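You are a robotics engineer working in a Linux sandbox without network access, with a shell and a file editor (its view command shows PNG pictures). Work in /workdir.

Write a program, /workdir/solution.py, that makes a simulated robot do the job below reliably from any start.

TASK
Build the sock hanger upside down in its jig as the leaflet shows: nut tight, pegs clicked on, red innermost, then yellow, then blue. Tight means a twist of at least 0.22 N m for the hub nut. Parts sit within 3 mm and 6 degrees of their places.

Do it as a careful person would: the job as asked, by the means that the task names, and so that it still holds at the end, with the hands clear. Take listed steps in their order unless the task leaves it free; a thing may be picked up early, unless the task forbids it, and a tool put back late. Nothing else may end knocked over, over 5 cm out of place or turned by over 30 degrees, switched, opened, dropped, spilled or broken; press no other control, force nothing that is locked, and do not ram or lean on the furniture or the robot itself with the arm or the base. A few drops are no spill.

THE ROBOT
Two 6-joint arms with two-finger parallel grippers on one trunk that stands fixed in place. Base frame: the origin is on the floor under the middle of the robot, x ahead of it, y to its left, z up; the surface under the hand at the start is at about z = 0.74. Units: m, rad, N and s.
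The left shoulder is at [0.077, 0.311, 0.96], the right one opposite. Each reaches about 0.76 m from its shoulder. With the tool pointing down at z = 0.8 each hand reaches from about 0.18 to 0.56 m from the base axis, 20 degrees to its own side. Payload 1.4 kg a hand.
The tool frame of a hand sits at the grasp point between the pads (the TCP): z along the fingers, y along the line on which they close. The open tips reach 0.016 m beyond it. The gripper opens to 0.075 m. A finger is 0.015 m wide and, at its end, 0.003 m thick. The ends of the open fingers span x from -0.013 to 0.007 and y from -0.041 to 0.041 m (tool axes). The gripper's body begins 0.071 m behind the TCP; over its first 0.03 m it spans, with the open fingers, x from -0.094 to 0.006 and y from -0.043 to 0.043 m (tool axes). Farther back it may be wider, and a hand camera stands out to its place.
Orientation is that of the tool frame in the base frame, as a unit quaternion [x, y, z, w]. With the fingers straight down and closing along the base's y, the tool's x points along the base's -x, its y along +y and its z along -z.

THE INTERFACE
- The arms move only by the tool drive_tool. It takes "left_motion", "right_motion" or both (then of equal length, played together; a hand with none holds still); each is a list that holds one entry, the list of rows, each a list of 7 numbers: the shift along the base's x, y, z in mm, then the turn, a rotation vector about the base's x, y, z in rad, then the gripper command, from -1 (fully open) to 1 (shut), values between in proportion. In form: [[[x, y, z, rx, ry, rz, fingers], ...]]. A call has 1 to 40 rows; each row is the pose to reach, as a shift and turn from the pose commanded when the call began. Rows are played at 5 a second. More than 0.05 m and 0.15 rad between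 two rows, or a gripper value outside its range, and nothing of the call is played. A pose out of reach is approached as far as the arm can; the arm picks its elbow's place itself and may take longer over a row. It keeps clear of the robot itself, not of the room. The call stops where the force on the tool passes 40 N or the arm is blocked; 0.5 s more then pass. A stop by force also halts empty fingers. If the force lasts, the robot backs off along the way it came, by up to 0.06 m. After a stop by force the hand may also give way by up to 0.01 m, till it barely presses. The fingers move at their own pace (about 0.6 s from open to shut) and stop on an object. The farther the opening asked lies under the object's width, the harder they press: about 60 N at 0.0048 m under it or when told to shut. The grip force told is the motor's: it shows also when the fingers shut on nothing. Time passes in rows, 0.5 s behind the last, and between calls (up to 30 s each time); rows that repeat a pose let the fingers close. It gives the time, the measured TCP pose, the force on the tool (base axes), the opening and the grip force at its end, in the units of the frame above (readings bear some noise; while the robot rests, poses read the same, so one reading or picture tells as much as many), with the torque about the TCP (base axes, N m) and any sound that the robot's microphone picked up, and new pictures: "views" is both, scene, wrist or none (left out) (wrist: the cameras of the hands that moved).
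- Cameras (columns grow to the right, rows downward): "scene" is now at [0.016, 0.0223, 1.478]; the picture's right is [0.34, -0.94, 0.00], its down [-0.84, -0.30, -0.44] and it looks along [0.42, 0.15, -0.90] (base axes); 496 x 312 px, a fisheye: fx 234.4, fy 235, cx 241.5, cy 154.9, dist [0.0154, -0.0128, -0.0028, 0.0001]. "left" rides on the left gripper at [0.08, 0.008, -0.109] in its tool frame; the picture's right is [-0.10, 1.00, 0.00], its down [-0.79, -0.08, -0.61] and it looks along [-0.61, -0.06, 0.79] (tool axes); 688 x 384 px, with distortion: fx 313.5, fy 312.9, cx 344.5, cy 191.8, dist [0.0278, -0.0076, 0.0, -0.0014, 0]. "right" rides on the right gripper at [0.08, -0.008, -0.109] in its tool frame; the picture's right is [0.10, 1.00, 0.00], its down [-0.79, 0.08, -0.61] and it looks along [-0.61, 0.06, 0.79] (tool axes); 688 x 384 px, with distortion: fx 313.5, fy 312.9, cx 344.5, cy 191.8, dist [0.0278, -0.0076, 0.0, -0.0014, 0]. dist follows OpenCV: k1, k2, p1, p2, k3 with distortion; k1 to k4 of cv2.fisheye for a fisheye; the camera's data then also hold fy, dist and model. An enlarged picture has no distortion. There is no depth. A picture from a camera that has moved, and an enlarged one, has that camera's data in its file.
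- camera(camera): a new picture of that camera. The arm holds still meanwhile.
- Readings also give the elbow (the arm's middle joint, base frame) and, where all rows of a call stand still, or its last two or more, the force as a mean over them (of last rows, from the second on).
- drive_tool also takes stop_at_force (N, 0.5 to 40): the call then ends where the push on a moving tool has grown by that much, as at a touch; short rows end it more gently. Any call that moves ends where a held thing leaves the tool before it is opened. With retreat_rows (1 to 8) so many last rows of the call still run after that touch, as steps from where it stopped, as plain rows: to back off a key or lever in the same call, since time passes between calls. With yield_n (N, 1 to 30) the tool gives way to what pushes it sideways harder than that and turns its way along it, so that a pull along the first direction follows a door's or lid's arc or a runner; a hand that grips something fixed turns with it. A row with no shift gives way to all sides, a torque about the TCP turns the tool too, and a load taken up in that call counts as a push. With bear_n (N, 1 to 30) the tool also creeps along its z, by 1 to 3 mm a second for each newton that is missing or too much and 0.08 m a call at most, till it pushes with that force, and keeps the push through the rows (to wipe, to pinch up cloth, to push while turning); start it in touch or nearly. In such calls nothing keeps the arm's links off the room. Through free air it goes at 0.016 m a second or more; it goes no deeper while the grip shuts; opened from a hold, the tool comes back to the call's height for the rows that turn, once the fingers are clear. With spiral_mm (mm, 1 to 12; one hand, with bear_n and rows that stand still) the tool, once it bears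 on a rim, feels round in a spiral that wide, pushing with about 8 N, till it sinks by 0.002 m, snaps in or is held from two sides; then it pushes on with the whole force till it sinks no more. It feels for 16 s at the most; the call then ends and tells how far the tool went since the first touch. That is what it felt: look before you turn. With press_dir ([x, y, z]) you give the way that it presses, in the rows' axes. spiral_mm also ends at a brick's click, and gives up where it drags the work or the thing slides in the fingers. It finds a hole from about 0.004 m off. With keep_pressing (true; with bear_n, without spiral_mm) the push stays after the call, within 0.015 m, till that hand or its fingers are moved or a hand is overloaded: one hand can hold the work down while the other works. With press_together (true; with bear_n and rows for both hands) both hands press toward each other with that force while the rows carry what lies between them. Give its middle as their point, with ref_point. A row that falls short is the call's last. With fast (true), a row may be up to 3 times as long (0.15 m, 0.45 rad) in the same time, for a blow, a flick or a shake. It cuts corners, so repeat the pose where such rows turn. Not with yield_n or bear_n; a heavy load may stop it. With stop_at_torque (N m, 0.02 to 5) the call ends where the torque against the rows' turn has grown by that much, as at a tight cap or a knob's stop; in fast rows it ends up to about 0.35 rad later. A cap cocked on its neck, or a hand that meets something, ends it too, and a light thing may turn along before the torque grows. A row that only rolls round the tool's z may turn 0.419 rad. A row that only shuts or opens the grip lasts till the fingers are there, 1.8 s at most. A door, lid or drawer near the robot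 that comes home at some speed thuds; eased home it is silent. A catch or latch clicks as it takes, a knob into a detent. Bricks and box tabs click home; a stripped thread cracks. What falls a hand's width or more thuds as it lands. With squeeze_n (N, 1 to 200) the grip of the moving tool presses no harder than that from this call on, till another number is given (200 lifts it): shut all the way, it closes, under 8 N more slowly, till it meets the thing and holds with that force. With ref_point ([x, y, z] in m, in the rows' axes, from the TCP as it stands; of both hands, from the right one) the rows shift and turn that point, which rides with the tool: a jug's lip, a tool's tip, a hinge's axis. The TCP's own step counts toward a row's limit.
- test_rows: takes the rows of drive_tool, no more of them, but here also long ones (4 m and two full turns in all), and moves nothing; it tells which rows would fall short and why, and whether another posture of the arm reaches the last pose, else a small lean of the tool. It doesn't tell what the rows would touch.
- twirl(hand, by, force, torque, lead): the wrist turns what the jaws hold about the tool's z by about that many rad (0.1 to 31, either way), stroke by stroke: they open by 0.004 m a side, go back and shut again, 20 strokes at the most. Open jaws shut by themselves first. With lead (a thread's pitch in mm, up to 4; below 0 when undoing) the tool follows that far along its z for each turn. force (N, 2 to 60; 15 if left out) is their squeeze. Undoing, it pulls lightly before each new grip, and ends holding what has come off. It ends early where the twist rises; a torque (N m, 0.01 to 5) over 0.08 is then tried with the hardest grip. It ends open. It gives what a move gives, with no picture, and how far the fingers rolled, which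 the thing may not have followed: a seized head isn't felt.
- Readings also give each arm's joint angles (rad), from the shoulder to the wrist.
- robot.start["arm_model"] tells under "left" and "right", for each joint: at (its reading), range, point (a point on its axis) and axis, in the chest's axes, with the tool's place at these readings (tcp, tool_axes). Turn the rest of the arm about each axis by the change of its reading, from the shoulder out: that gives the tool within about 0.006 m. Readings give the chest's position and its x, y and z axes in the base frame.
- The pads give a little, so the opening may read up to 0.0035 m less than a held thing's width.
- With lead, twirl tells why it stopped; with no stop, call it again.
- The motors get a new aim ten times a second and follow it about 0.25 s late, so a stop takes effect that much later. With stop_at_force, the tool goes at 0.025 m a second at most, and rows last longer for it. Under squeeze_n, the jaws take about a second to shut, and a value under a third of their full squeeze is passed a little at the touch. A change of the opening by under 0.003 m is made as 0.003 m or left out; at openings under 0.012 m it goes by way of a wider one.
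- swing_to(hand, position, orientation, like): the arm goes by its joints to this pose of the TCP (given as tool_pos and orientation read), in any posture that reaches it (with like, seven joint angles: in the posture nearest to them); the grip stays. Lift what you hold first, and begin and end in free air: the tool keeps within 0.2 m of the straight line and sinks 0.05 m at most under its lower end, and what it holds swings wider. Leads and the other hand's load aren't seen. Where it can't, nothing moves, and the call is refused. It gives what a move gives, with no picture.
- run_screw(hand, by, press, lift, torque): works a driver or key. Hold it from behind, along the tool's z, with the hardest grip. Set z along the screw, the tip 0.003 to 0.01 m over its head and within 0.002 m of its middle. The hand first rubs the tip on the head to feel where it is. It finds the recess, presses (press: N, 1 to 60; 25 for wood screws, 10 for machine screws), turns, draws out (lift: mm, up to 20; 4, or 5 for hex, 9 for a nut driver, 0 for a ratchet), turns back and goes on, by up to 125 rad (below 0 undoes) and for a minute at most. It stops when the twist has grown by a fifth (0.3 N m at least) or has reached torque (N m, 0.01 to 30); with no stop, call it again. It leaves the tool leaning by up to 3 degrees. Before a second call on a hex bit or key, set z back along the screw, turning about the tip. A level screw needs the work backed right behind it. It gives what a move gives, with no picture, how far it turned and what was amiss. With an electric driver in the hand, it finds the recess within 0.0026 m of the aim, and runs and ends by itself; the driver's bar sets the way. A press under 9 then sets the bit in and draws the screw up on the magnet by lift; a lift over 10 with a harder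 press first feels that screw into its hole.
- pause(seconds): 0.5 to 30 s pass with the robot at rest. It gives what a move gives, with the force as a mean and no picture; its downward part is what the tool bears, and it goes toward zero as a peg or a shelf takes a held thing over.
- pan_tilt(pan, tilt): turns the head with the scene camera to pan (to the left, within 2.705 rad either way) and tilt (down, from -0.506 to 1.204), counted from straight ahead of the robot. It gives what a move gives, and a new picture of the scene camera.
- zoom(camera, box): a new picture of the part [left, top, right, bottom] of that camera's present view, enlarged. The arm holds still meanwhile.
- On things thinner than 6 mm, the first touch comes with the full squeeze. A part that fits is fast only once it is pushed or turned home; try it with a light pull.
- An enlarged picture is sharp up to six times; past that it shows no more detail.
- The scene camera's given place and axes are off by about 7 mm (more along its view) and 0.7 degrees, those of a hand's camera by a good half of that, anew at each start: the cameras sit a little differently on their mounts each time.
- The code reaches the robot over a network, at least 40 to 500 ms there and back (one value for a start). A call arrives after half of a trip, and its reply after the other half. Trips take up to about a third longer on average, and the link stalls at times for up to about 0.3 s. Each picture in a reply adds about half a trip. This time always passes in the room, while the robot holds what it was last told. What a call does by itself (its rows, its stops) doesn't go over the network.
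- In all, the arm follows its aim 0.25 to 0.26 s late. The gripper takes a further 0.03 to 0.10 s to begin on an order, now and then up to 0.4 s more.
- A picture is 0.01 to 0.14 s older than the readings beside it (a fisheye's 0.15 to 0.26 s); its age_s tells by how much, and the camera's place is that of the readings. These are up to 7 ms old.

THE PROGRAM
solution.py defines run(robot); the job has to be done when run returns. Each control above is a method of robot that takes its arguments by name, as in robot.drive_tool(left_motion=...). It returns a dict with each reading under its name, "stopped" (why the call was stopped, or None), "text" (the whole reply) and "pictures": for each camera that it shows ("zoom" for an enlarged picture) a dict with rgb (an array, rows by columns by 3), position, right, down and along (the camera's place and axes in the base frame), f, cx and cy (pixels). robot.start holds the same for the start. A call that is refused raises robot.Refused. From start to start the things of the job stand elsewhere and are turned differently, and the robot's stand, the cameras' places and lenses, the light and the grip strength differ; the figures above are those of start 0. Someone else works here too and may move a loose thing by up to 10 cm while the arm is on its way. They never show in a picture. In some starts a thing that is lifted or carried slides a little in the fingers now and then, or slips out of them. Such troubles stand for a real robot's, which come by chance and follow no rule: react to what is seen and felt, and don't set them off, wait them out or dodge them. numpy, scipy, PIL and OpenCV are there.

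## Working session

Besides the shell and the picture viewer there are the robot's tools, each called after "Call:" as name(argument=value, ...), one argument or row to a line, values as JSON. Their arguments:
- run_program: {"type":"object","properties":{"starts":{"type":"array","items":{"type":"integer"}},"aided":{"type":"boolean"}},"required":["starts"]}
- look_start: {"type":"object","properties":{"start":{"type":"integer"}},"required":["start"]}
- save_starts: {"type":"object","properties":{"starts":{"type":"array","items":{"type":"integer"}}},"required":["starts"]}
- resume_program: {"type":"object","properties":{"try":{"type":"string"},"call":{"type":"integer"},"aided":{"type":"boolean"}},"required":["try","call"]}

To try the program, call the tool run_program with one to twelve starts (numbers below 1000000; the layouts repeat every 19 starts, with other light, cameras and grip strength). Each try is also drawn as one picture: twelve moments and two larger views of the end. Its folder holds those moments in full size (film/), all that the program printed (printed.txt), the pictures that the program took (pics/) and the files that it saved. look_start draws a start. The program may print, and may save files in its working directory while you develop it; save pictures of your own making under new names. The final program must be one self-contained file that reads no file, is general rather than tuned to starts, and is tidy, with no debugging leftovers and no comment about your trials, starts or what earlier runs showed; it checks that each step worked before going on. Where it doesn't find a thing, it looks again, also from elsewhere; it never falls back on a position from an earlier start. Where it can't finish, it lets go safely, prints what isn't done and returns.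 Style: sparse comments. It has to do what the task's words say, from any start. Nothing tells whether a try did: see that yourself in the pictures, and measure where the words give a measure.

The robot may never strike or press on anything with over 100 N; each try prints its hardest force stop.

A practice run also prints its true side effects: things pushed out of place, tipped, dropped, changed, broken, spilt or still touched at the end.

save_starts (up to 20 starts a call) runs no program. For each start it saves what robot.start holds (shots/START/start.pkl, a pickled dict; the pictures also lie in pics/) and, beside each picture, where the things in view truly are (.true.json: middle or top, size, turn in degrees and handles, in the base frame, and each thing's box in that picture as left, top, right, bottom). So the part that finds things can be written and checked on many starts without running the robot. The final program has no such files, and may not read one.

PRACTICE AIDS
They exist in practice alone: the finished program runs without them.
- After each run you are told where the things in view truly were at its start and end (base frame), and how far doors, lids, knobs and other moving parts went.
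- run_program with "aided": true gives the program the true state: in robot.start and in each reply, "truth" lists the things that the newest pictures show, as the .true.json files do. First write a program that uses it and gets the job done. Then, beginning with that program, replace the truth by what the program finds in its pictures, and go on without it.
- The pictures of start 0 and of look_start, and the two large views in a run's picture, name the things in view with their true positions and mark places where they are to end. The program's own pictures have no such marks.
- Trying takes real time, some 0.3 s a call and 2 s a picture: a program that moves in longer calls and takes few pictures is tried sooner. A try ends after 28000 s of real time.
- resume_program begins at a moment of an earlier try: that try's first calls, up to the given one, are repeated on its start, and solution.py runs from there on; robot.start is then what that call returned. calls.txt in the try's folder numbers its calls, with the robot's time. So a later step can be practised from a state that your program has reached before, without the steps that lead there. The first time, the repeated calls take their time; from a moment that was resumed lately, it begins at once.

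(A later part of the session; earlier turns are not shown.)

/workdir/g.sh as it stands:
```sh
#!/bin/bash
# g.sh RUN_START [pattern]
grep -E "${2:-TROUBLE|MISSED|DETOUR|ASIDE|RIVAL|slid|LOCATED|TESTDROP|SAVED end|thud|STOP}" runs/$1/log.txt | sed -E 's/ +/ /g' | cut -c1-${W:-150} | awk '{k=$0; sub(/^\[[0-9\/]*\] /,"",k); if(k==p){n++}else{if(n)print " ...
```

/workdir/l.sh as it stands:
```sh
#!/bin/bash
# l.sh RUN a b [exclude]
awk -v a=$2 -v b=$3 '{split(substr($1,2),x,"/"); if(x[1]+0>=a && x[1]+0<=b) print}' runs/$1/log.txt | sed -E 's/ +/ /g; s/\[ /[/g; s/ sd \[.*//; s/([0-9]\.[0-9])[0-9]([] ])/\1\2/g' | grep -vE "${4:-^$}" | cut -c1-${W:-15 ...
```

```bash
cd /workdir && cat src/j_job.py
```

```text
# ---------------------------------------------------------------- planning the moves

class Seat:
    """How a part goes on: its mouth engages so many mm above its place, and the hand comes in from `rise` mm above."""

    def __init__(self, mouth, lift, rise, tolerance, doubt):
        self.mouth, self.lift, self.rise = np.array(mouth) * MM, lift * MM, rise * MM
        self.tolerance, self.doubt = np.array(tolerance), spread(*doubt)


SEATS = {HOOK: Seat((0, 0, -63), 63, 80, (1.2, 0.7, 2.5, 1, 1.5, 1), (0.8, 0.6, 0.15, 0.2, 0.2, 1)),
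         HUB: Seat((0, 0, 0), 28, 44, (0.45, 0.45, 2, 1, 1, 0.8), (0.7, 0.7, 0.15, 0.3, 0.3, 2)),
         ARM: Seat((ARM_HOLE, 0, 0), 10, 28, (0.5, 0.5, 2, 1.2, 0.8, 0.5), (0.5, 0.6, 0.15, 0.4, 0.1, 0.3)),
         NUT: Seat((0, 0, 0), 12, 30, (0.45, 0.45, 2, 0.8, 0.8, 10), (0.5, 0.5, 0.3, 0.3, 0.3, 1)),
         PEG: Seat((0, 0, 0), 9, 26, (0.5, 0.5, 2, 1.2, 1.2, 1.5), (0.5, 0.5, 0.3, 0.5, 0.5, 2))}
Way = namedtuple('Way', 'cost away which')


def cheapest(options):
    return min(options, key=lambda option: option[0])


class Planner(Seeker):
    def __init__(self, robot):
        super().__init__(robot)
        self.tried, self.target = Counter(), None

    def holds(self, model, makeshift=False):
        return list(product(self.hands, GRASPS[model] + MAKESHIFTS.get(model, []) * makeshift))

    def stations(self, room, model, poses, holds, rise=0.03):
        """The best way for each hand and grasp that can serve one of the poses."""
        found = {}
        for hand, grasp in holds:
            ways = [Way(way[0] + 12 * self.screened(T, T @ grasp.T @ hand.lens), way[1], k)
                    for k, T in enumerate(poses) for way in [station(hand, room, T, grasp, model, rise)] if way]
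            if ways:
                found[hand, grasp] = cheapest(ways)
        return found

    def screened(self, T, camera):
        """How much of a part's foot the pegs on the hanger hide from a camera."""
        marks = apply(inv(camera) @ T, np.vstack([circle(9, z, n=6) for z in (5, 25)]) * MM)
        return 1 - unhidden(marks, [(PEG, inv(camera) @ t.T) for t in self.things if t.fixed and t.model is PEG]).mean()

    def puts(self, room, model, poses):
        ways = self.stations(room, model, poses, self.holds(model), SEATS[model].rise)
        return {hold: way for hold, way in ways.items() if way.cost < cheapest(ways.values()).cost + 5}

    def picks(self, thing, makeshift=False, without=()):
        ways = self.stations(self.room(thing, *without), thing.model, alike(thing.model, thing.T), self.holds(thing.model, makeshift))
        return {hold: way._replace(cost=way.cost + hold[1].cost + 0.5 * self.tried[hold] ** 2) for hold, way in ways.items()}

    def blind(self, hand, grasp, model):
        """Whether the hand's camera misses the mouth of a part that is held this way."""
        back = inv(grasp.T @ hand.lens)
        X = apply(back, [SEATS[model].mouth - 0.004 * UP])
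        return abs(X[0, 1] / X[0, 2]) > 0.58 or not unhidden(X, [(m, back @ grasp.T @ T) for m, T in hand.parts(grasp.width)])[0]

    def choose(self, things, puts):
        """Pairs things with places, whose stations are given; returns the next thing, place, hold and pick, or None."""
        picks = [self.picks(t) for t in things]
        costs, holds = np.full((len(picks), len(puts)), 50.0), {}
        for (i, pick), (j, put) in product(enumerate(picks), enumerate(puts)):
            for hold in filter(put.get, pick):
                cost = pick[hold].cost + put[hold].cost + 0.7 * self.blind(*hold, things[i].model)
                if cost < costs[i, j]:
                    costs[i, j], holds[i, j] = cost, hold
        pairs = [p for p in zip(*linear_sum_assignment(costs)) if p in holds]
        if not pairs:
            return None
        i, j = min(pairs, key=lambda p: (holds[p][0] is not self.active, -costs[p]))
        return things[i], j, holds[i, j], picks[i][holds[i, j]]

    def take(self, thing, hold, way):
        thing.T = alike(thing.model, thing.T)[way.which]
        self.tried[hold] += 1
        self.target = thing
        self.use(hold[0])
        self.pick(hold[0], thing, hold[1])

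    def free_spots(self, model, rest, room, count):
        """Bare spots of the table for a part that rests this way, each with a cost for what stands around it."""
        for x, y, yaw in self.rng.uniform((0.22, -0.55, 0), (0.56, 0.55, 2 * np.pi), (count, 3)):
            spot = flat(x, y, TABLE, yaw)
            outline = apply(spot @ rest, SKINS[model]) * [1, 1, 0] + (TABLE + 1.4 * WIDE) * UP
            if outline[:, 0].min() > 0.21 and room.depth(outline, WIDE) < 0 \
                    and outside(self.laid_out, outline).max() < 0.04 and outside(self.table, outline).max() < -0.04:
                around = circle(model.radius + 0.04, TABLE + 0.028, *outline.mean(0)[:2], 12)
                yield spot, 5 * np.mean([room.depth(X[None], WIDE) > 0 for X in around])

    def layovers(self, model, room, picks, rest, shun):
        """Spots to which one of the picks can bring a part: each with its cost, hold and way."""
        holds = sorted((hold for hold in picks if hold[1].seated.clears(rest)), key=lambda hold: picks[hold].cost)[:40]
        for spot, crowding in self.free_spots(model, rest, room, 2500 if holds else 0):
            if not shun or np.linalg.norm(spot[:2, 3] - shun.T[:2, 3]) > 0.16:
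                ways = self.stations(room, model, alike(model, spot @ rest), {(hand, grasp.seated) for hand, grasp in holds})
                options = [(picks[hold].cost + way.cost + crowding, spot, hold, way)
                           for hold in holds for way in [ways.get((hold[0], hold[1].seated))] if way]
                if options:
                    yield cheapest(options)

    def detour(self, thing, puts, shun=None):
        """Lays a thing down so that it can be taken to one of the places, or else be stood up by a further move."""
        model, room, picks, rests = thing.model, self.room(thing), self.picks(thing, True), releases(thing.kind)
        direct = {h: min(put[h].cost for put in puts if h in put) for h in self.holds(model) if any(h in put for put in puts)}
        upright, options = rests[0][1], []
        for rest, settled in rests:
            onward = direct if settled is upright or model is HOOK else \
                {h: 25 for h in self.holds(model, True) if any(h[1].seated.clears(T) for T, end in rests if end is upright)}
            holds, good = [h for h in onward if h[1].clears(settled)], 0
            for cost, spot, hold, way in islice(self.layovers(model, room, picks, rest, shun), 150 if holds else 12):
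                then = [pick.cost + h[1].cost + onward[h] for h, pick in self.stations(room, model, alike(model, spot @ settled), holds).items()]
                cost += 2 * (rest is not settled) + (min(then) + 3 / len(then) if then else 50 * (not shun))
                options.append((cost, hold, alike(model, spot @ rest)[way.which], way.away, spot @ settled))
                good += bool(then)
                if good > 12:
                    break
        if not options:
            return False
        cost, hold, T, away, settled = cheapest(options)
        log('DETOUR', thing.name, hold[0].side, round(cost, 1), T[:3, 3] / MM, 'lean', lean_of(T) / DEG, len(options), 'at', hold[1].T[:3, 3] / MM, 'way', hold[1].T[:3, 2], round(hold[1].cost, 1))  # DEBUG
        self.take(thing, hold, picks[hold])
        self.lay_down(hold[0], T, away)
        thing.T = settled
        return True

    def make_room(self, thing):
        """Moves one of the loose parts that keep the hands from a thing."""
        spot = apply(thing.T, thing.model.centre)
        others = [t for t in self.things if t is not thing and not t.fixed and t.model is not RACK
                  and np.linalg.norm(t.T[:2, 3] - spot[:2]) < 0.1 + t.model.radius]
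        groups = (group for n in range(len(others)) for group in combinations(others, n + 1) if self.picks(thing, True, group))
        return any(self.detour(other, [], shun=thing) for other in next(groups, ()))

    def put_aside(self, hand):
        """Lays down what the hand holds, however it sits in the fingers."""
        thing, room, options = hand.held, self.room(), []
        thing.grasp = Grasp(inv(thing.in_hand), thing.grasp.width / MM, 10)
        fingers = apply(thing.grasp.T, hand_skin(thing.grasp.opening))
        for (rest, settled), tipping in product(releases(thing.kind), (0, 0.2, 0.4, 0.6)):
            for spot, crowding in self.free_spots(thing.model, rest, room, 700):
                T = spot @ rest @ turn(*self.rng.normal(0, tipping, 3))
                low = apply(T, SKINS[thing.model])[:, 2].min()
                drop = max(0, low - apply(T, fingers)[:, 2].min() + 1.5 * MM)
                T = shift(z=TABLE - low + drop) @ T
                way = station(hand, room, T, thing.grasp, thing.model)
                if way:
                    askew, far = np.linalg.norm(T[2, :3] - settled[2, :3]), np.linalg.norm(T[:2, 3] - hand.tool()[:2, 3])
                    options.append((way[0] + crowding + 6 * askew + 2 * lean_of(settled) + 200 * drop + 2 * far, T, way[1]))
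        if not options:
            raise Trouble(f'there is no place to lay the {thing.name} down')
        log('ASIDE', thing.name, cheapest(options)[0], cheapest(options)[1][:3, 2:].T, len(options))  # DEBUG
        self.lay_down(hand, *cheapest(options)[1:])


# ---------------------------------------------------------------- the job

HOOK_LEVEL, HUB_LEVEL, ARM_LEVEL, TOP_LEVEL = (TABLE + z * MM for z in (78, 83, 87, 99))
LEVELS = {HOOK: HOOK_LEVEL, HUB: HUB_LEVEL, ARM: ARM_LEVEL, NUT: TOP_LEVEL}
PITCH = 1.25 * MM
NUT_TWIST = 0.42
HOPS = [(0, 0)] * 2 + [p[:2] for p in circle(1.3, 0, n=5)] + [p[:2] for p in circle(2.4, 0, n=5)]


def quarter(k):
    return turn(z=k * np.pi / 2)


class Job(Planner):
    def prepare(self):
        for hand in self.hands:
            known = self.find_fingers(hand)
            hand.follow([PARKED])
            if not known:
                self.find_fingers(hand)
        self.first_survey()
        for hand in self.hands[::-1]:
            self.use(hand)
            self.calibrate(hand)
        if any(self.missing().values()):
            self.survey_again()

    # ------------------------------------------------------------ where the parts go

    def on_stem(self, z, yaw):
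        return flat(*apply(self.named('hook', True)[0].T, [0, 0, 0.03])[:2], z, yaw)

    def arm_place(self, hub, k):
        cradle = apply(self.jig.T @ quarter(k), [0.16, 0, 0])
        pins = [apply(hub.T @ quarter(j), np.array([HUB_PIN, 0, 14]) * MM) for j in range(4)]
        pin = min(pins, key=lambda p: np.linalg.norm(p - cradle))
        return flat(*pin[:2], ARM_LEVEL, np.arctan2(*(cradle - pin)[1::-1])) @ shift(x=-ARM_HOLE * MM)

    def peg_place(self, arm, stud, k):
        return flat(*apply(arm.T, np.array([stud, 0, 20]) * MM)[:2], TOP_LEVEL, yaw_of(arm.T)) @ quarter(k)

    def places(self, name):
        """For each place of such a part: the part under it, and functions that give its equivalent poses."""
        yaws = yaw_of(self.jig.T) + np.arange(4) * np.pi / 2
        if name == 'hook':
            return [(None, [partial(flat, *self.jig.T[:2, 3], HOOK_LEVEL, yaw) for yaw in yaws[::2]])]
        if name == 'hub':
            return [(hook, [partial(self.on_stem, HUB_LEVEL, yaw) for yaw in yaws]) for hook in self.named('hook', True)]
        if name == 'arm':
            return [(hub, [partial(self.arm_place, hub, k)]) for hub in self.named('hub', True) for k in range(4)]
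        if name == 'nut':
            poses = [partial(self.on_stem, TOP_LEVEL, yaw_of(T)) for T in alike(NUT, np.eye(4))]
            return [(hook, poses) for hook in self.named('hook', True)]
        stud = STUDS[PEG_COLOURS.index(name.split()[0])]
        return [(arm, [partial(self.peg_place, arm, stud, k) for k in (0, 2)]) for arm in self.named('arm', True)]

    # ------------------------------------------------------------ putting a part on

    def hanger(self):
        return [t for t in self.things if t.fixed and t.model in LEVELS]

    def line_up(self):
        """The hanger's parts shift within their play, but they lie level, and each arm hangs on its pin."""
        for part in self.hanger():
            T = flat(*part.T[:2, 3], LEVELS[part.model], yaw_of(part.T))
            if part.model is ARM:
                T = T @ shift(x=apply(inv(T), self.named('hub', True)[0].T[:3, 3])[0] + (HUB_PIN - ARM_HOLE) * MM)
            self.relocate(part, T)
            part.doubt = SEATS[part.model].doubt

    def look_at_seat(self, hand, base, close=None):
        """Measures the parts of the hanger, above all the base, which takes the held part."""
        groups = {part: [t for t in self.things if part in (t, t.stand)] for part in self.hanger()}
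        bodies = {part: Body([(t.model, inv(part.T) @ t.T) for t in group], part.T, part.doubt) for part, group in groups.items()}
        self.look(hand, list(bodies.values()), sum(groups.values(), []), close)
        for part, body in bodies.items():
            if body.match > (0.45 if part is base else 0.6):
                self.relocate(part, body.T)
                part.doubt = body.post + 0.05 * SEATS[part.model].doubt

    def engage(self, hand, place, base, away):
        """Brings the held part's mouth onto what it goes on, and presses it home."""
        thing, room = hand.held, self.room()
        model, seat, heard = thing.model, SEATS[thing.model], hand.snaps
        for attempt, hop in enumerate(HOPS):
            def aim(ease):
                if not station(hand, room, place(), Grasp(inv(thing.in_hand), thing.grasp.width / MM, 6), model, seat.rise, 0):
                    raise Trouble(f'the {thing.name} has slid too far in the fingers')
                return self.aim_at(hand, shift(*np.array(hop) * MM) @ place(), seat.mouth, seat.lift, (3 + ease) * MM, ease * seat.tolerance)

            self.line_up()
            spot = apply(shift(z=seat.lift) @ place(), seat.mouth)
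            if attempt < 2:
                hover = pose(away) @ place()
                peep = attempt or model in (HUB, NUT)
                self.carry(hand, self.peephole(hand, hover, spot) if peep else hover)
                self.look_at_seat(hand, base, apply(hand.tool(), [0, 0, 0.03]) if model is HOOK else spot if peep else None)
                if model is PEG:
                    self.line_up()
            aim(3)
            for _ in range(3):
                self.look_at_seat(hand, base, spot)
                if aim(1):
                    break
            self.sink(hand, place(), seat.mouth, seat.lift - 4 * MM)
            if self.click_on(hand, place(), heard) if model is PEG else self.slide_on(hand, place()):
                return
            log('  MISSED')  # DEBUG
            self.back_off(hand, max(0.012, seat.lift + 6 * MM - self.height(hand, place(), seat.mouth)) * UP)
            if model is PEG and hand.snaps > heard:
                # A late click: the hanger has risen with the peg.
                log('  HANGER ROSE')  # DEBUG
                self.press(hand, place(), seat.mouth, 0, 7)
                return
        raise Trouble(f'the {thing.name} would not go on')

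    def slide_on(self, hand, goal):
        model = hand.held.model
        seat = SEATS[model]
        sunk = seat.lift - self.press(hand, goal, seat.mouth, seat.lift - 6 * MM, 2)
        if model is NUT:
            return sunk > 2.3 * MM
        return sunk > 3.5 * MM and self.press(hand, goal, seat.mouth, 0, 3) < 4.5 * MM

    def click_on(self, hand, goal, heard):
        """Presses ever harder till a click is heard, unless the peg stays high or slides off the stud."""
        for force in (7, 14, 21, 27, 33):
            left = self.press(hand, goal, np.zeros(3), (3 if force < 10 else -2) * MM, force) / MM
            aside = np.linalg.norm(self.offset(hand, goal)[:2]) / MM
            if hand.snaps > heard:
                return True
            straight, askew = (7.9, 5.5) if force < 10 else (6.5, 2.9)
            if aside > 4 or left > (askew if aside > 1.9 else straight):
                break
        return False

    def sits(self, thing, goal):
        off = np.abs(untwist(inv(goal) @ thing.T)) / np.repeat([MM, DEG], 3)
        return (off < [3.5, 3.5, {HOOK: 4, NUT: 3.5}.get(thing.model, 2.2), 4.5, 4.5, 360 if thing.model is NUT else 6]).all()

    def check(self, hand, thing, goal):
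        """Looks whether a part that has been let go sits in its place; in doubt, from other sides too."""
        centre, bodies, stands = apply(goal, thing.model.centre), [], [None]
        for q in stands:
            if q is not None:
                self.go(hand, q)
            body = Body(thing.model, goal, spread(1, 1, 2, 2, 2, 3))
            self.look(hand, [body], [thing], centre)
            off, thing.T = untwist(inv(goal) @ body.T), body.T
            log('  PLACED', thing.name, mmdeg(off), round(body.match, 2), round(body.seen), truth(thing))  # DEBUG
            if body.match > 0.45 and self.sits(thing, goal):
                sure = SEATS[thing.model].doubt * 4
                thing.T, thing.fixed = goal @ twist(sure @ np.linalg.solve(sure + body.post, off) * [1, 1, 0, 0, 0, 1]), True
                return
            bodies.append(body)
            if q is None:
                stands += self.viewpoints(hand, goal[:3, 3] + 0.01 * UP, 0.22, 2)
        body = max(bodies, key=lambda b: b.match)
        thing.T = body.T
        raise (Trouble if body.match > 0.55 else Lost)(f'the {thing.name} does not sit in its place')

    def mount(self, name, places):
        model, things = KINDS[name].model, self.named(name, False)
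        astray = [t for t in things if t.T[2, 3] > HOOK_LEVEL - 0.01]
        for thing, (_, poses) in product(astray, places):
            if model is not NUT and any(self.sits(thing, f()) for f in poses):
                thing.fixed = True
                return
        room = self.room(*astray)
        goals = [[f() for f in poses] for _, poses in places]
        puts = [self.sweeps(room, poses) if model is NUT else self.puts(room, model, poses) for poses in goals]
        things = astray or things
        plan = self.choose(things, puts)
        if plan is None:
            self.target = things[0]
            if not (any(self.detour(thing, puts) for thing in things) or any(map(self.make_room, things))):
                raise Lost(f'the {name} lies where it cannot be taken')
            return
        thing, j, hold, pick = plan
        hand, put, (base, poses) = hold[0], puts[j][hold], places[j]
        first, span = put.which if model is NUT else (put.which, 0)
        place = poses[first]
        log('MOUNT', name, hand.side, 'from', thing.T[:2, 3] / MM, 'to', place()[:2, 3] / MM, 'costs %.1f %.1f' % (pick.cost, put.cost), 'at', hold[1].T[:3, 3] / MM, 'tilt', round(np.arccos(-hold[1].T[2, 2]) / DEG))  # DEBUG
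        if model is NUT and astray and np.linalg.norm(thing.T[:2, 3] - place()[:2, 3]) < 3 * MM and lean_of(thing.T) < 5 * DEG:
            thing.T, thing.grasp = flat(*thing.T[:3, 3], yaw_of(place())), hold[1]
            self.use(hand)
            self.reach(hand, thing, thing.grasp)
        else:
            self.take(thing, hold, pick)
            self.engage(hand, place, base, put.away)
            thing.fixed = model is PEG
            self.let_go(hand)
            self.tried[hold] -= 1
        if model is NUT:
            try:
                self.screw_down(hand, thing, yaw_of(place()), span)
            finally:
                hand.relax()
                hand.set_grip(thing.grasp.opening, squeeze_n=200)
        self.back_off(hand, 0.035 * UP)
        if thing.fixed:
            thing.T, thing.stand = place(), base
        else:
            self.check(hand, thing, place())

    # ------------------------------------------------------------ the nut

    def sweeps(self, room, poses):
        """Ways to work the nut; each tells at which pose its stroke begins, and how long that is."""
        found = {}
        for hand, grasp in self.holds(NUT):
            ways = [station(hand, room, T, grasp, NUT, SEATS[NUT].rise) for T in poses] * 2
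            rolls = [way and hand.solve(T @ grasp.T)[5] for way, T in zip(ways, poses * 2)]
            options = [Way(max(w[0] for w in ways[k:k + n + 1]) + 20 / n, ways[k][1], (k, n * 2 * np.pi / len(poses)))
                       for k, n in product(range(len(poses)), range(3, 13))
                       if all(ways[k:k + n + 1]) and np.abs(np.diff(rolls[k:k + n + 1])).max() < 1]
            if options:
                found[hand, grasp] = cheapest(options)
        return found

    def arc(self, hand, nut, yaws, drop=0.0):
        """Joint way points that take the fingers round the nut."""
        path, q = [], hand.q
        for yaw, z in np.linspace((yaws[0], 0), (yaws[1], -drop), 2 + int(abs(yaws[1] - yaws[0]) / 0.055)):
            q = hand.solve(flat(*nut.T[:3, 3] + z * UP, yaw) @ nut.grasp.T, q, slack=-0.02)
            if q is None:
                raise Trouble('a pose is out of reach')
            path.append(q)
        return path

    def come_round(self, hand, nut, yaw, span, to):
        """Opens the fingers, which stand somewhere on the stroke, and turns them to another yaw."""
        middle = yaw - span / 2
        now = middle + wrap(yaw_of(hand.tool() @ inv(nut.grasp.T)) - middle)
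        log('  stroke', round((yaw - now) / DEG), 'opening', hand.opening, mmdeg(untwist(inv(flat(*nut.T[:3, 3], now)) @ hand.tool() @ inv(nut.grasp.T))))  # DEBUG
        hand.relax()
        hand.set_grip(nut.grasp.opening, squeeze_n=200)
        hand.follow(self.arc(hand, nut, (now, to)), 0.04)

    def tighten(self, hand, nut, yaw, span):
        """Turns on in small steps with the hardest grip, till the wrist's give shows the twist."""
        hand.align(np.eye(4), flat(*nut.T[:3, 3], yaw) @ nut.grasp.T, (1, 1, 1.2, 1.5, 1.5, 5), 4)
        hand.set_grip(0)
        path = self.arc(hand, nut, (yaw, yaw - span))
        for before, q in zip(path, path[1:]):
            lead = hand.leading(np.where(np.abs(q - before) > 0.004, q - before, 0))
            hand.play([q + lead] * 2)
            torque = STIFFNESS[5] * abs(q[5] - hand.q[5])
            log('  twist', round(torque, 2), hand.reply[hand.side + '_wrist_torque'], hand.opening)  # DEBUG
            if torque > NUT_TWIST:
                return True
        return False

    def screw_down(self, hand, nut, yaw, span):
        nut.T = self.on_stem(min(nut.T[2, 3], TOP_LEVEL + 8 * MM), 0)
        last = np.inf
        for stroke in range(int(70 / span)):
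            drop = min(PITCH * span / (2 * np.pi), nut.T[2, 3] - TOP_LEVEL)
            hand.set_grip(0, squeeze_n=14)
            stopped = hand.follow(self.arc(hand, nut, (yaw, yaw - span), drop), 0.033, push=-2.5 * UP, stop_at_torque=0.1)
            nut.T[2, 3] -= drop
            self.come_round(hand, nut, yaw, span, yaw)
            if stopped or stroke % 3 == 0:
                body = Body(NUT, nut.T, spread(1, 1, 3, 2, 2, 1))
                self.look(hand, [body], [nut], nut.T[:3, 3])
                if body.match < 0.4 or lean_of(body.T) > 5 * DEG:
                    self.back_off(hand, 0.035 * UP)
                    raise Lost('the nut did not stay on the stem')
                z = body.T[2, 3]
                log('  nut z', round((z - TOP_LEVEL) / MM, 2), truth(nut))  # DEBUG
                nut.T = flat(*body.T[:2, 3], max(z, TOP_LEVEL), 0)
                if z < TOP_LEVEL + 3.5 * MM and (stopped or z > last - 0.3 * MM):
                    if self.tighten(hand, nut, yaw, min(span, 1.2)):
                        return
                    self.come_round(hand, nut, yaw, span, yaw)
                last = z
        raise Trouble('the nut does not get tight')

    # ------------------------------------------------------------ the whole of it

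    def free_hand(self):
        """Returns whether something had to be laid down."""
        held = self.active and self.active.held
        if held:
            self.put_aside(self.active)
        return bool(held)

    def mount_all(self, name):
        troubles = []
        for turns_left in range(PARTS[name] + 14, -1, -1):
            places = [(base, poses) for base, poses in self.places(name)
                      if all(np.linalg.norm(t.T[:2, 3] - poses[0]()[:2, 3]) > 0.01 for t in self.named(name, True))]
            if not places:
                return
            if not turns_left:
                raise Hopeless(troubles[-1] if troubles else f'a {name} could not be brought to its place')
            try:
                if self.free_hand() or troubles and isinstance(troubles[-1], Lost):
                    self.survey_again(self.target if len(troubles) % 2 == 0 else None)
                if not self.named(name, False):
                    self.survey_again()
                if not self.named(name, False):
                    raise Hopeless(f'no {name} was found')
                self.mount(name, places)
                troubles = []
            except Trouble as trouble:
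                troubles.append(trouble)
                log('TROUBLE', type(trouble).__name__, trouble)  # DEBUG
            save(self, self.robot.calls)  # DEBUG

    def stand_clear(self):
        for _ in range(3):
            try:
                self.free_hand()
                return self.use(None)
            except (Trouble, self.robot.Refused) as trouble:
                print(f'While clearing the hands: {trouble}.')


def run(robot):
    robot = Counted(robot)  # DEBUG
    job = Job(robot)
    try:
        job.prepare()
        save(job, robot.calls)  # DEBUG
        for name in PARTS:
            job.mount_all(name)
        print('The sock hanger is built.')
    except (Trouble, Hopeless, robot.Refused) as trouble:
        left = [f'{n - len(job.named(name, True))} x {name}' for name, n in PARTS.items() if len(job.named(name, True)) < n]
        print(f'Stopped because {trouble}. Not fitted: {", ".join(left)}.')
    job.stand_clear()
    last_look(job)  # DEBUG
```

```bash
cd /workdir && ./g.sh 033_start12 "TROUBLE|MISSED|DETOUR|ASIDE|RIVAL|slid|LOCATED|TESTDROP|SAVED end|thud|STOP|MOUNT|PLACED|nut z|twist" | head -120
```

```text
[36/8] MOUNT hook left from [217.36 164.28] to [378.95 -12.17] costs 0.8 0.5 at [ 1.58 -5.88 28.93] tilt 38
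[63/17] PLACED hook [-0.48 0.67 1.63 0.11 2.48 -0.04] 0.67 158 
[63/17] MOUNT hub right from [ 470.64 -188.86] to [378.61 -12.8 ] costs 0.2 0.3 at [-0. 0. 21.5] tilt 0
[70/19] TROUBLE Lost the hub is not where it was
[76/19] MOUNT hub right from [ 453.26 -274.91] to [378.61 -12.8 ] costs 0.3 0.2 at [-1.06 1.06 21.4 ] tilt 8
[110/28] PLACED hub [-0.55 -0.7 -0.35 0.25 0.25 0.11] 0.73 885 
[110/28] MOUNT arm right from [ 458.74 -404.78] to [312.19 48.47] costs 0.1 0.3 at [-38. 0. 21.] tilt 0
[132/36] PLACED arm [-0. 0.13 0.7 0.1 0.12 -0.18] 0.82 414 
[132/36] MOUNT arm right from [ 486.16 -495.62] to [316.85 -79.36] costs 0.2 0.1 at [-34.64 0. 20.56] tilt 15
[156/44] PLACED arm [ 0.47 -0.37 -0.22 -0.71 0.32 -0.21] 0.7 286 
[156/44] MOUNT arm left from [298.97 386.47] to [438.67 53.17] costs 0.2 0.6 at [-36.3 0. 20.89] tilt 7
[187/54] PLACED arm [ 0.33 0.37 0.57 0.16 -0.17 0.08] 0.77 318 
[187/54] MOUNT arm left from [538.37 182.1 ] to [444.43 -73.29] costs 0.5 0.2 at [-42.97 0. 20.01] tilt 23
[217/62] PLACED arm [ 0.09 -0.6 -0.14 0.06 0.22 0.14] 0.78 300 
[217/62] MOUNT nut right from [ 363.23 -158.32] to [377.98 -12.74] costs 0.2 1.9 at [-0. 2.59 23.16] tilt 15
[228/65] TESTDROP nut [ 369.99 -156.64 798.41]
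[230/65] TROUBLE Lost test drop
[236/65] MOUNT nut right from [ 372.81 -155.08] to [377.98 -12.74] costs 0.3 1.9 at [-0. 1.31 23.41] tilt 8
[268/74] nut z 7.2 
[288/76] nut z 5.14 
[308/78] nut z 3.0 
[328/80] nut z 1.22 
[330/80] STOP stopped in row 15 (right hand): the torque grew by the amount asked; the commanded pose is now the measured one []
[336/82] nut z 1.01 
[340/82] twist 0.04 [-0.12, 0.04, 0.1] 0.0302
[341/82] twist 0.0 [-0.07, 0.04, 0.08] 0.0302
[342/82] twist 0.06 [-0.07, 0.06, 0.11] 0.0302
[343/82] twist 0.03 [0.07, 0.02, 0.1] 0.0302
[344/82] twist 0.01 [-0.04, 0.13, 0.12] 0.03
[345/82] twist 0.03 [-0.04, 0.07, 0.1] 0.03
[346/82] twist 0.05 [-0.05, 0.1, 0.11] 0.03
[347/82] twist 0.05 [-0.07, 0.09, 0.12] 0.03
[348/82] twist 0.03 [-0.06, 0.09, 0.12] 0.03
[349/82] twist 0.07 [-0.04, 0.11, 0.15] 0.03
[350/82] twist 0.08 [-0.07, 0.07, 0.1] 0.03
[351/82] twist 0.09 [-0.06, 0.11, 0.09] 0.03
[352/82] twist 0.06 [-0.05, 0.11, 0.14] 0.03
[353/82] twist 0.08 [0.02, 0.13, 0.13] 0.03
[354/82] twist 0.06 [-0.02, 0.11, 0.14] 0.03
[355/82] twist 0.04 [0.01, 0.09, 0.13] 0.03
[356/82] twist 0.1 [-0.03, 0.11, 0.15] 0.03
[357/82] twist 0.08 [-0.02, 0.13, 0.12] 0.03
[358/82] twist 0.07 [0.04, 0.06, 0.15] 0.03
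[359/82] twist 0.09 [-0.02, 0.09, 0.16] 0.03
[360/82] twist 0.07 [-0.02, 0.09, 0.13] 0.03
[361/82] twist 0.08 [-0.05, 0.08, 0.13] 0.03
[366/82] STOP stopped in row 21 (right hand): the torque grew by the amount asked; the commanded pose is now the measured one []
[372/84] nut z 1.72 
[378/84] twist 0.07 [-0.04, 0.02, 0.08] 0.0296
[379/84] twist 0.05 [-0.04, 0.12, 0.1] 0.0296
[380/84] twist 0.06 [0.03, 0.1, 0.08] 0.0296
[381/84] twist 0.05 [-0.02, 0.11, 0.12] 0.0296
[382/84] twist 0.05 [-0.06, 0.08, 0.15] 0.0296
[383/84] twist 0.04 [-0.05, 0.09, 0.1] 0.0296
[384/84] twist 0.08 [-0.09, 0.09, 0.13] 0.0296
[385/84] twist 0.03 [0.0, 0.06, 0.1] 0.0296
[386/84] twist 0.05 [-0.06, 0.08, 0.11] 0.0296
[387/84] twist 0.05 [-0.04, 0.14, 0.14] 0.0296
[388/84] twist 0.05 [-0.03, 0.08, 0.11] 0.0296
[389/84] twist 0.04 [-0.02, 0.12, 0.12] 0.0296
[390/84] twist 0.05 [-0.05, 0.21, 0.16] 0.0296
[391/84] twist 0.07 [0.06, 0.11, 0.18] 0.0296
[392/84] twist 0.1 [0.01, 0.16, 0.13] 0.0296
[393/84] twist 0.1 [0.04, 0.17, 0.19] 0.0296
[394/84] twist 0.13 [0.04, 0.12, 0.13] 0.0296
[395/84] twist 0.12 [0.01, 0.21, 0.18] 0.0296
[396/84] twist 0.07 [-0.04, 0.11, 0.19] 0.0296
[397/84] twist 0.12 [0.09, 0.21, 0.21] 0.0296
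[398/84] twist 0.08 [0.04, 0.14, 0.15] 0.0296
[399/84] twist 0.09 [0.04, 0.21, 0.16] 0.0296
[404/84] STOP stopped in row 3 (right hand): the torque grew by the amount asked; the commanded pose is now the measured one []
[410/86] nut z 2.0 
[416/86] twist 0.09 [-0.13, -0.02, 0.13] 0.0308
[417/86] twist 0.06 [-0.13, 0.07, 0.17] 0.0308
[418/86] twist 0.09 [-0.08, 0.03, 0.14] 0.0308
[419/86] twist 0.03 [0.0, -0.02, 0.16] 0.0308
[420/86] twist 0.02 [0.01, 0.05, 0.11] 0.0308
[421/86] twist 0.0 [-0.05, 0.09, 0.1] 0.0308
[422/86] twist 0.02 [-0.01, 0.06, 0.15] 0.0308
[423/86] twist 0.03 [-0.12, 0.13, 0.13] 0.0308
[424/86] twist 0.06 [-0.07, 0.13, 0.16] 0.0308
[425/86] twist 0.07 [-0.02, 0.08, 0.15] 0.0308
[426/86] twist 0.06 [-0.11, 0.09, 0.17] 0.0308
[427/86] twist 0.06 [-0.04, 0.11, 0.13] 0.0308
[428/86] twist 0.04 [-0.06, 0.09, 0.13] 0.0308
[429/86] twist 0.04 [0.02, -0.02, 0.1] 0.0308
[430/86] twist 0.04 [0.0, 0.1, 0.17] 0.0308
[431/86] twist 0.06 [0.03, 0.07, 0.16] 0.0308
[432/86] twist 0.06 [0.01, 0.08, 0.13] 0.0308
[433/86] twist 0.08 [0.04, 0.04, 0.08] 0.0308
[434/86] twist 0.09 [0.01, 0.09, 0.14] 0.0308
[435/86] twist 0.06 [-0.03, 0.1, 0.11] 0.0308
[436/86] twist 0.08 [0.05, 0.05, 0.14] 0.0308
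[437/86] twist 0.08 [-0.02, 0.1, 0.08] 0.0308
[442/86] STOP stopped in row 3 (right hand): the torque grew by the amount asked; the commanded pose is now the measured one []
[448/88] nut z 3.25 
[454/88] twist 0.08 [0.08, -0.02, 0.21] 0.0292
[455/88] twist 0.06 [-0.01, 0.06, 0.13] 0.0292
[456/88] twist 0.06 [-0.02, 0.13, 0.15] 0.0292
[457/88] twist 0.09 [0.05, 0.17, 0.16] 0.0292
[458/88] twist 0.07 [0.02, 0.01, 0.12] 0.0292
[459/88] twist 0.08 [-0.07, 0.04, 0.11] 0.0292
[460/88] twist 0.08 [-0.04, 0.06, 0.11] 0.0292
[461/88] twist 0.03 [-0.03, 0.05, 0.15] 0.0292
[462/88] twist 0.05 [0.02, 0.1, 0.15] 0.0292
[463/88] twist 0.12 [0.06, 0.1, 0.16] 0.0292
[464/88] twist 0.09 [0.0, 0.12, 0.13] 0.0292
[465/88] twist 0.1 [0.08, 0.23, 0.21] 0.0292
[466/88] twist 0.14 [0.13, 0.13, 0.2] 0.0292
[467/88] twist 0.16 [0.06, 0.21, 0.25] 0.0292
[468/88] twist 0.21 [0.12, 0.12, 0.26] 0.0292
[469/88] twist 0.29 [0.1, 0.17, 0.27] 0.0292
[470/88] twist 0.31 [0.08, 0.24, 0.35] 0.0292
[471/88] twist 0.36 [0.09, 0.17, 0.34] 0.0292
[472/88] twist 0.38 [0.16, 0.23, 0.39] 0.0292
[473/88] twist 0.41 [0.12, 0.23, 0.48] 0.0292
[474/88] twist 0.41 [0.01, 0.18, 0.48] 0.0288
[475/88] twist 0.45 [0.1, 0.29, 0.54] 0.0288
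[480/90] PLACED nut [ 0.73 0.34 3.73 -1.4 1.33 1.46] 0.68 457 
[483/92] PLACED nut [ 0.17 0.32 3.53 -1.46 1.52 0.3 ] 0.72 331 
```

```bash
cd /workdir && cat src/h_hold.py
```

```text
# ---------------------------------------------------------------- picking up and putting down

def in_frame(cov, frame, T):
    """A covariance of the pose T, given along the axes of another frame."""
    return moved_spread(cov, inv(T) @ frame)


def draw_from(rng, cov, scale=1.0):
    return twist(scale * rng.multivariate_normal(np.zeros(6), cov))


def surprise(T, prior, cov):
    v = untwist(inv(prior) @ T)
    return v @ np.linalg.solve(cov, v)


def slipping(thing, mm, degrees):
    """How a held thing may have shifted: it slides along the pads, and a round one rolls between them."""
    cov = in_frame(spread(mm, 0.3, mm, 0.5, degrees, 0.5), shift(z=0.009), thing.in_hand)
    return cov + spread(0, 0, 0, 0, 0, min(2 * degrees, 20) * (thing.model in (HOOK, HUB)))


class Handler(Cell):
    def look(self, hand, subjects, movers, close=None, rough=False):
        """Fits the camera, the subjects (bodies that stand for the movers) and what the hand holds to new pictures."""
        pictures = [hand.picture()]
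        expected, cov = hand.camera()[0], hand.camera_spread()
        if close is not None:
            pictures.append(hand.picture(apply(inv(expected), close), 2.6))
        bodies = subjects + [self.structure(*movers), self.fingers(hand, weight=0), self.others(hand.tool()[:3, 3], *movers)]
        held = self.find_held(hand, pictures, expected, bodies) if hand.held else None
        bodies += [held] if held else []
        best, rng, scores = None, np.random.default_rng(0), []
        for attempt in range(12):
            scale = min(1, 0.5 * max(0, attempt - 1))
            camera = expected @ draw_from(rng, cov, 1.5 * scale)
            for b in subjects:
                b.T = b.prior @ draw_from(rng, b.cov, scale)
                if rough:
                    self.slide_body(pictures[0], camera, bodies, b, 45)
            if rough or attempt:
                camera = fit(pictures[:1], camera, 2 * cov, bodies, (24, 18, 12, 9), expected)[0]
            camera, seen_cov = fit(pictures, camera, cov, bodies, (10, 7, 5, 4, 3, 3), expected)
            shown = [b for b in bodies if b.seen > 15]
            scores.append(sum((b.match - 0.3) * b.seen for b in shown) - 0.3 * surprise(camera, expected, cov))
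            if scores[-1] == max(scores):
                best = camera, seen_cov, [dict(vars(b)) for b in bodies]
            if all(b.match > 0.62 for b in shown) or sum(s > 0.97 * max(scores) for s in scores) > 2:
                break
        camera, seen_cov, states = best
        for b, state in zip(bodies, states):
            vars(b).update(state)
        log('  look', mmdeg(untwist(inv(expected) @ camera)), ' '.join(f'{b.match:.2f}/{b.seen:.0f}' for b in bodies if b.weight), attempt,  # DEBUG
            *[mmdeg(untwist(inv(b.prior) @ b.T)) for b in subjects])  # DEBUG
        for p in pictures: show(p, camera, bodies, 'look')  # DEBUG
        if sum((b.match - 0.48) * b.seen for b in bodies if not b.rides) > 0:
            hand.learn(camera, seen_cov)
        if held:
            log('    held', mmdeg(untwist(inv(hand.held.in_hand) @ hand.lens @ held.T)), 'sd', mmdeg(np.sqrt(np.diag(held.post))))  # DEBUG
            hand.held.in_hand = hand.lens @ held.T
        return pictures, camera, bodies

    def slide_body(self, picture, camera, bodies, body, span):
        """Shifts a body, level, to where its edges fit best."""
        centre = np.mean([apply(body.T @ T, m.centre) for m, T in body.parts], axis=0)
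        ray = camera[:3, :3] @ apply(inv(camera @ slide(picture, camera, bodies, [body], span)), centre)
        body.T = pose(camera[:3, 3] + ray * (centre[2] - camera[2, 3]) / ray[2] - centre) @ body.T

    def find_held(self, hand, pictures, camera, bodies):
        """The held thing as a body that rides with the camera; it is searched for if it has slid."""
        thing = hand.held
        rng, found = np.random.default_rng(0), []
        for attempt in range(25):
            size = min(attempt, 6)
            body = Body(thing.model, inv(hand.lens) @ thing.in_hand, slipping(thing, 1 + 1.5 * size, 2 + 3 * size), rides=True)
            around = [body, self.fingers(hand, weight=0)]
            if attempt:
                body.T = body.prior @ draw_from(rng, body.cov, 0.7 * (attempt > 1))
                fit(pictures[:1], camera, np.eye(6), around, (30, 22, 16, 12, 9))
            fit(pictures, camera, np.eye(6), around, (10, 7, 5, 4, 3))
            odd = np.sqrt(surprise(body.T, body.prior, slipping(thing, 5, 10)))
            score = body.match * body.seen / (body.seen + 8) - 0.03 * odd
            found.append((score + 0.25 * (attempt == 0), body))
            if score > 0.55:
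                break
        else:
            body = max(found, key=lambda f: f[0])[1]
        if attempt: log('    slid?', attempt, round(body.match, 2), round(found[0][1].match, 2))  # DEBUG
        return body

    def find_loose(self, hand, thing, rough):
        """Looks at a thing from close by; a peg in a rack is found by way of its rack."""
        group = [t for t in self.things if thing.stand and thing.stand in (t, t.stand)] or [thing]
        centre = np.mean([apply(t.T, t.model.centre) for t in group], axis=0)
        level = thing.stand or thing.kind.at_rest(thing.T) is not None
        frame = pose(np.r_[centre[:2], TABLE] if level else centre)
        doubt = spread(*[10 if rough else 2] * 2, *((0.3, 0.2, 0.2) if level else (1, 2, 2)), 3 if rough else 2)
        body = Body([(t.model, inv(frame) @ t.T) for t in group], frame, doubt)
        pictures, camera, bodies = self.look(hand, [body], group, rough=rough)
        if body.match < 0.45 and (rough or body.seen > 15):
            raise Lost(f'the {thing.name} is not where it was')
        for t in group:
            t.T = body.T @ inv(frame) @ t.T
        if rough and thing.model is ARM and lean_of(thing.T) < 0.3:
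            self.check_arm(thing, body.match, pictures[0], camera, bodies[2:])

    def check_arm(self, arm, match, picture, camera, around):
        """An arm looks much the same end for end, or shifted by a stud."""
        def merit(T, edges):
            hole = apply(inv(camera) @ T, circle(4, 12, ARM_HOLE, n=4) * MM)
            shown = picture.holds(picture.project(hole), 10).all() and unhidden(hole, placed(around, camera)).all()
            return edges + shown * np.clip(hole_darkness(picture, camera, T) - 0.65, -0.1, 0.15)

        rivals = [Body(ARM, arm.T @ shift(x=x * MM) @ turn(z=a), spread(8, 1, 1, 0.3, 0.3, 0.3))
                  for x, a in product(range(-90, 91, 15), (0, np.pi))]
        for rival in rivals:
            fit([picture], camera, EXACT, [rival] + around, (12, 7, 4))
        best = max(rivals, key=lambda b: (merit(b.T, b.match) - 0.4) * b.seen)
        if np.linalg.norm(untwist(inv(arm.T) @ best.T) * [1, 1, 1, 0.1, 0.1, 0.1]) > 6 * MM \
                and merit(best.T, best.match) > merit(arm.T, match) + 0.05:
            log('  RIVAL', mmdeg(untwist(inv(arm.T) @ best.T)), best.match, match)  # DEBUG
            arm.T = best.T
            raise Trouble('an arm lies otherwise than it seemed')

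    def move(self, hand, *goals, pace=0.015):
        path = hand.line(*goals)
        if path is None:
            raise Trouble('a pose is out of reach')
        if hand.follow(path, pace):
            raise Lost(f'the {hand.side} arm was stopped on its way')

    def way_in(self, hand, thing, grasp):
        way = station(hand, self.room(thing), thing.T, grasp, thing.model, slack=0)
        if way is None:
            raise Trouble(f'the {thing.name} cannot be taken as planned')
        return way[1]

    def approach(self, hand, thing, grasp):
        """Comes over the thing, looking first from a height at which nothing can be in the way."""
        hover, points = pose(self.way_in(hand, thing, grasp)) @ thing.T @ grasp.T, hand_skin(grasp.opening)
        lack, room = max(0, TABLE + CRUISE - apply(hover, points)[:, 2].min()), self.room()
        low = hand.solve(hover, slack=-0.1)
        lookouts = hand.solve(hover @ shift(z=lack / hover[2, 2]), slack=0.02), hand.shifted(low, lack * UP)
        self.go(hand, next((q for q in lookouts if q is not None and trunk_gap(hand, q, points) > 4 * MM
                            and room.depth(apply(hand.tool(q), points), CLOSE) < 0), low))
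        self.find_loose(hand, thing, True)
        hover = pose(self.way_in(hand, thing, grasp)) @ thing.T @ grasp.T
        if np.linalg.norm(hover[:3, 3] - hand.tool()[:3, 3]) > 0.04:
            self.go(hand, hand.solve(hover, slack=-0.1))
            self.find_loose(hand, thing, False)

    def reach(self, hand, thing, grasp):
        """Brings the open fingers around a thing; returns the way back."""
        hand.grip = 1 - 2 * grasp.opening / FULL_OPEN
        self.approach(hand, thing, grasp)
        away = self.way_in(hand, thing, grasp)
        self.move(hand, pose(away - 0.008 * unit(away)) @ thing.T @ grasp.T, thing.T @ grasp.T)
        log('  down', mmdeg(untwist(inv(thing.T @ grasp.T) @ hand.tool())))  # DEBUG
        for _ in range(3):
            hand.align(np.eye(4), thing.T @ grasp.T, (1.5, 1.0, 1.3, 2, 2, 2), 6)
            self.find_loose(hand, thing, False)
            miss = untwist(inv(thing.T @ grasp.T) @ hand.tool())
            log('  at grasp', mmdeg(miss), hand.nudges)  # DEBUG
            if np.abs(miss[:3]).max() < (2.5 if grasp.cost < 2 else 1.6) * MM:
                break
        return away

    def pick(self, hand, thing, grasp):
        away = self.reach(hand, thing, grasp)
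        hand.set_grip(0)
        off = untwist(inv(hand.tool()) @ thing.T @ grasp.T) * [1, 0, 1, 0, 1, 0]
        log('  gripped', hand.opening / MM, mmdeg(off))  # DEBUG
        if abs(hand.opening + 1.2 * MM - grasp.width) > 3.5 * MM:
            hand.set_grip(grasp.opening)
            self.back_off(hand, away)
            raise Lost(f'the {thing.name} was not caught')
        self.things.remove(thing)
        thing.grasp, thing.in_hand, thing.stand = grasp.seated, twist(off) @ inv(grasp.seated.T), None
        hand.held = thing
        self.back_off(hand, away)
        mishap(self, hand)  # DEBUG

    def carry(self, hand, goal):
        self.go(hand, hand.solve(goal @ inv(hand.held.in_hand), slack=0))

    def peephole(self, hand, hover, spot):
        """The nearest pose to the hovering one from which neither the hand nor its load hides the spot."""
        thing, room = hand.held, self.room()
        points = np.vstack([hand_skin(hand.opening), apply(thing.in_hand, SKINS[thing.model])])
        marks = spot + np.vstack([circle(5, 0, n=6), circle(5, -9, n=6)]) * MM
        for far, way, rise in product((0, 0.012, 0.024, 0.036, 0.05), np.arange(8) * np.pi / 4, (0, 0.02)):
            T = shift(far * np.cos(way), far * np.sin(way), rise) @ hover
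            tool = T @ inv(thing.in_hand)
            back = inv(tool @ hand.lens)
            X = apply(back, marks)
            hiders = [(thing.model, back @ T)] + [(m, back @ tool @ offset) for m, offset in hand.parts()]
            if (np.abs(X[:, :2] / X[:, 2:]) < (0.9, 0.56)).all() and unhidden(X, hiders).all() \
                    and room.depth(apply(tool, points), CLOSE) < 0 and hand.solve(tool, hand.q) is not None:
                return T
        return hover

    def aim_at(self, hand, goal, mouth, lift, gap, tolerance):
        """Holds the thing's mouth a gap over where it will engage, on the arc along which the shoulder lowers it.

        Returns whether it got there by a small correction."""
        target = shift(z=lift) @ goal @ pose(mouth)
        way = hand.sinking(target[:3, 3])[0]
        frame = pose(target[:3, 3] - gap * way, turn(*np.cross(UP, -unit(way)))[:3, :3] @ goal[:3, :3])
        point = hand.held.in_hand @ pose(mouth, goal[:3, :3].T @ frame[:3, :3])
        before = untwist(inv(frame) @ hand.tool() @ point)
        if np.linalg.norm(before[:2]) > 8 * MM:
            self.move(hand, shift(z=0.008) @ frame @ inv(point), frame @ inv(point), pace=0.012)
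        elif np.linalg.norm(before[:3]) > 5 * MM:
            self.move(hand, frame @ inv(point), pace=0.012)
        arrived = hand.align(point, frame, tolerance, 10)
        log('  aim', mmdeg(before), '->', mmdeg(untwist(inv(frame) @ hand.tool() @ point)), hand.nudges)  # DEBUG
        return arrived and np.abs(before / np.repeat([MM, DEG], 3) / tolerance).max() < 4

    def offset(self, hand, goal):
        return untwist(inv(goal) @ hand.tool() @ hand.held.in_hand)

    def height(self, hand, goal, mouth):
        return apply(hand.tool() @ hand.held.in_hand, mouth)[2] - apply(goal, mouth)[2]

    def sink(self, hand, goal, mouth, height):
        """Lowers the held thing by the shoulder alone till its mouth is so high over the goal, or meets something."""
        q = hand.q.copy()
        q[1] += hand.sinking(apply(hand.tool() @ hand.held.in_hand, mouth))[1] * (self.height(hand, goal, mouth) - height)
        rest, push = hand.leading(np.zeros(6)), hand.leading(np.eye(6)[1])
        first = hand.q + rest + 0.8 * (push - rest)
        hand.play([first + (q + push - first) * k / 4 for k in (0, 1, 2, 3, 4, 4)])
        log('  sunk', mmdeg(self.offset(hand, goal)), hand.force)  # DEBUG

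    def press(self, hand, goal, mouth, height, force):
        hand.push(shift(z=height) @ goal @ inv(hand.held.in_hand), apply(goal, mouth), -force * UP)
        log('  pressed', force, mmdeg(self.offset(hand, goal)), hand.force)  # DEBUG
        return self.height(hand, goal, mouth)

    def let_go(self, hand):
        thing = hand.held
        hand.relax()
        thing.T, hand.held = hand.tool() @ thing.in_hand, None
        self.things.append(thing)
        hand.set_grip(thing.grasp.opening)

    def lay_down(self, hand, T, away):
        thing = hand.held
        self.carry(hand, pose(away) @ T)
        self.look(hand, [], [], apply(hand.tool(), [0, 0, 0.02]))
        lack = TABLE + MM - apply(T @ inv(thing.in_hand), hand_skin(hand.opening))[:, 2].min()
        T = shift(z=max(0, lack)) @ T
        self.move(hand, shift(z=4 * MM) @ T @ inv(thing.in_hand))
        hand.align(thing.in_hand, shift(z=3 * MM) @ T, (4, 4, 3, 2, 2, 2), 2)
        self.press(hand, T, inv(thing.in_hand)[:3, 3], 0, 1)
        self.let_go(hand)
        self.back_off(hand, away)
```

```bash
cd /workdir && cat see.py && ls runs/033_start12 | grep -E "^d0(7[0-9]|8[0-9]|9[0-2])" && ./l.sh 033_start12 320 340 CREPT && ./l.sh 033_start12 362 378 CREPT
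```

```text
"""see.py RUN COLS SCALE n n n ... -> v/a.jpg (overlays of logged looks); n suffix r = raw"""
from dev import *
_log=log
exec(open('/workdir/src/z_debug.py').read()); log=_log
def rundir(r): return sorted(glob.glob(f'/workdir/runs/{r}*'))[0] if not r.startswith('/') else r
def looked(r,n):
    d=rundir(r); files=sorted(glob.glob(d+'/pics/*.png'),key=lambda f:int(f.split('/')[-1].split('_')[0])); files=files[-int(open(d+'/npics').read()):]
    return undump(f'{d}/d/{n:03d}.pkl',None,lambda k:load(files[k]))
if __name__=='__main__':
    ims=[]
    for a in sys.argv[4:]:
        p,c,b=looked(sys.argv[1],int(a.rstrip('r'))); im=p.rgb[:,:,::-1].copy() if a[-1]=='r' else overlay(p,c,b)
        s=float(sys.argv[3]); im=cv2.resize(im,None,fx=s,fy=s,interpolation=cv2.INTER_AREA); cv2.putText(im,a,(3,14),0,.45,(0,255,255),1); ims.append(im)
    tile(ims,'/workdir/v/a.jpg',int(sys.argv[2]))
```

```bash
cd /workdir && python3 see.py 033_start12 3 0.8 79 81 83 85 87 89 91 93 
```

```text
(no output)
```

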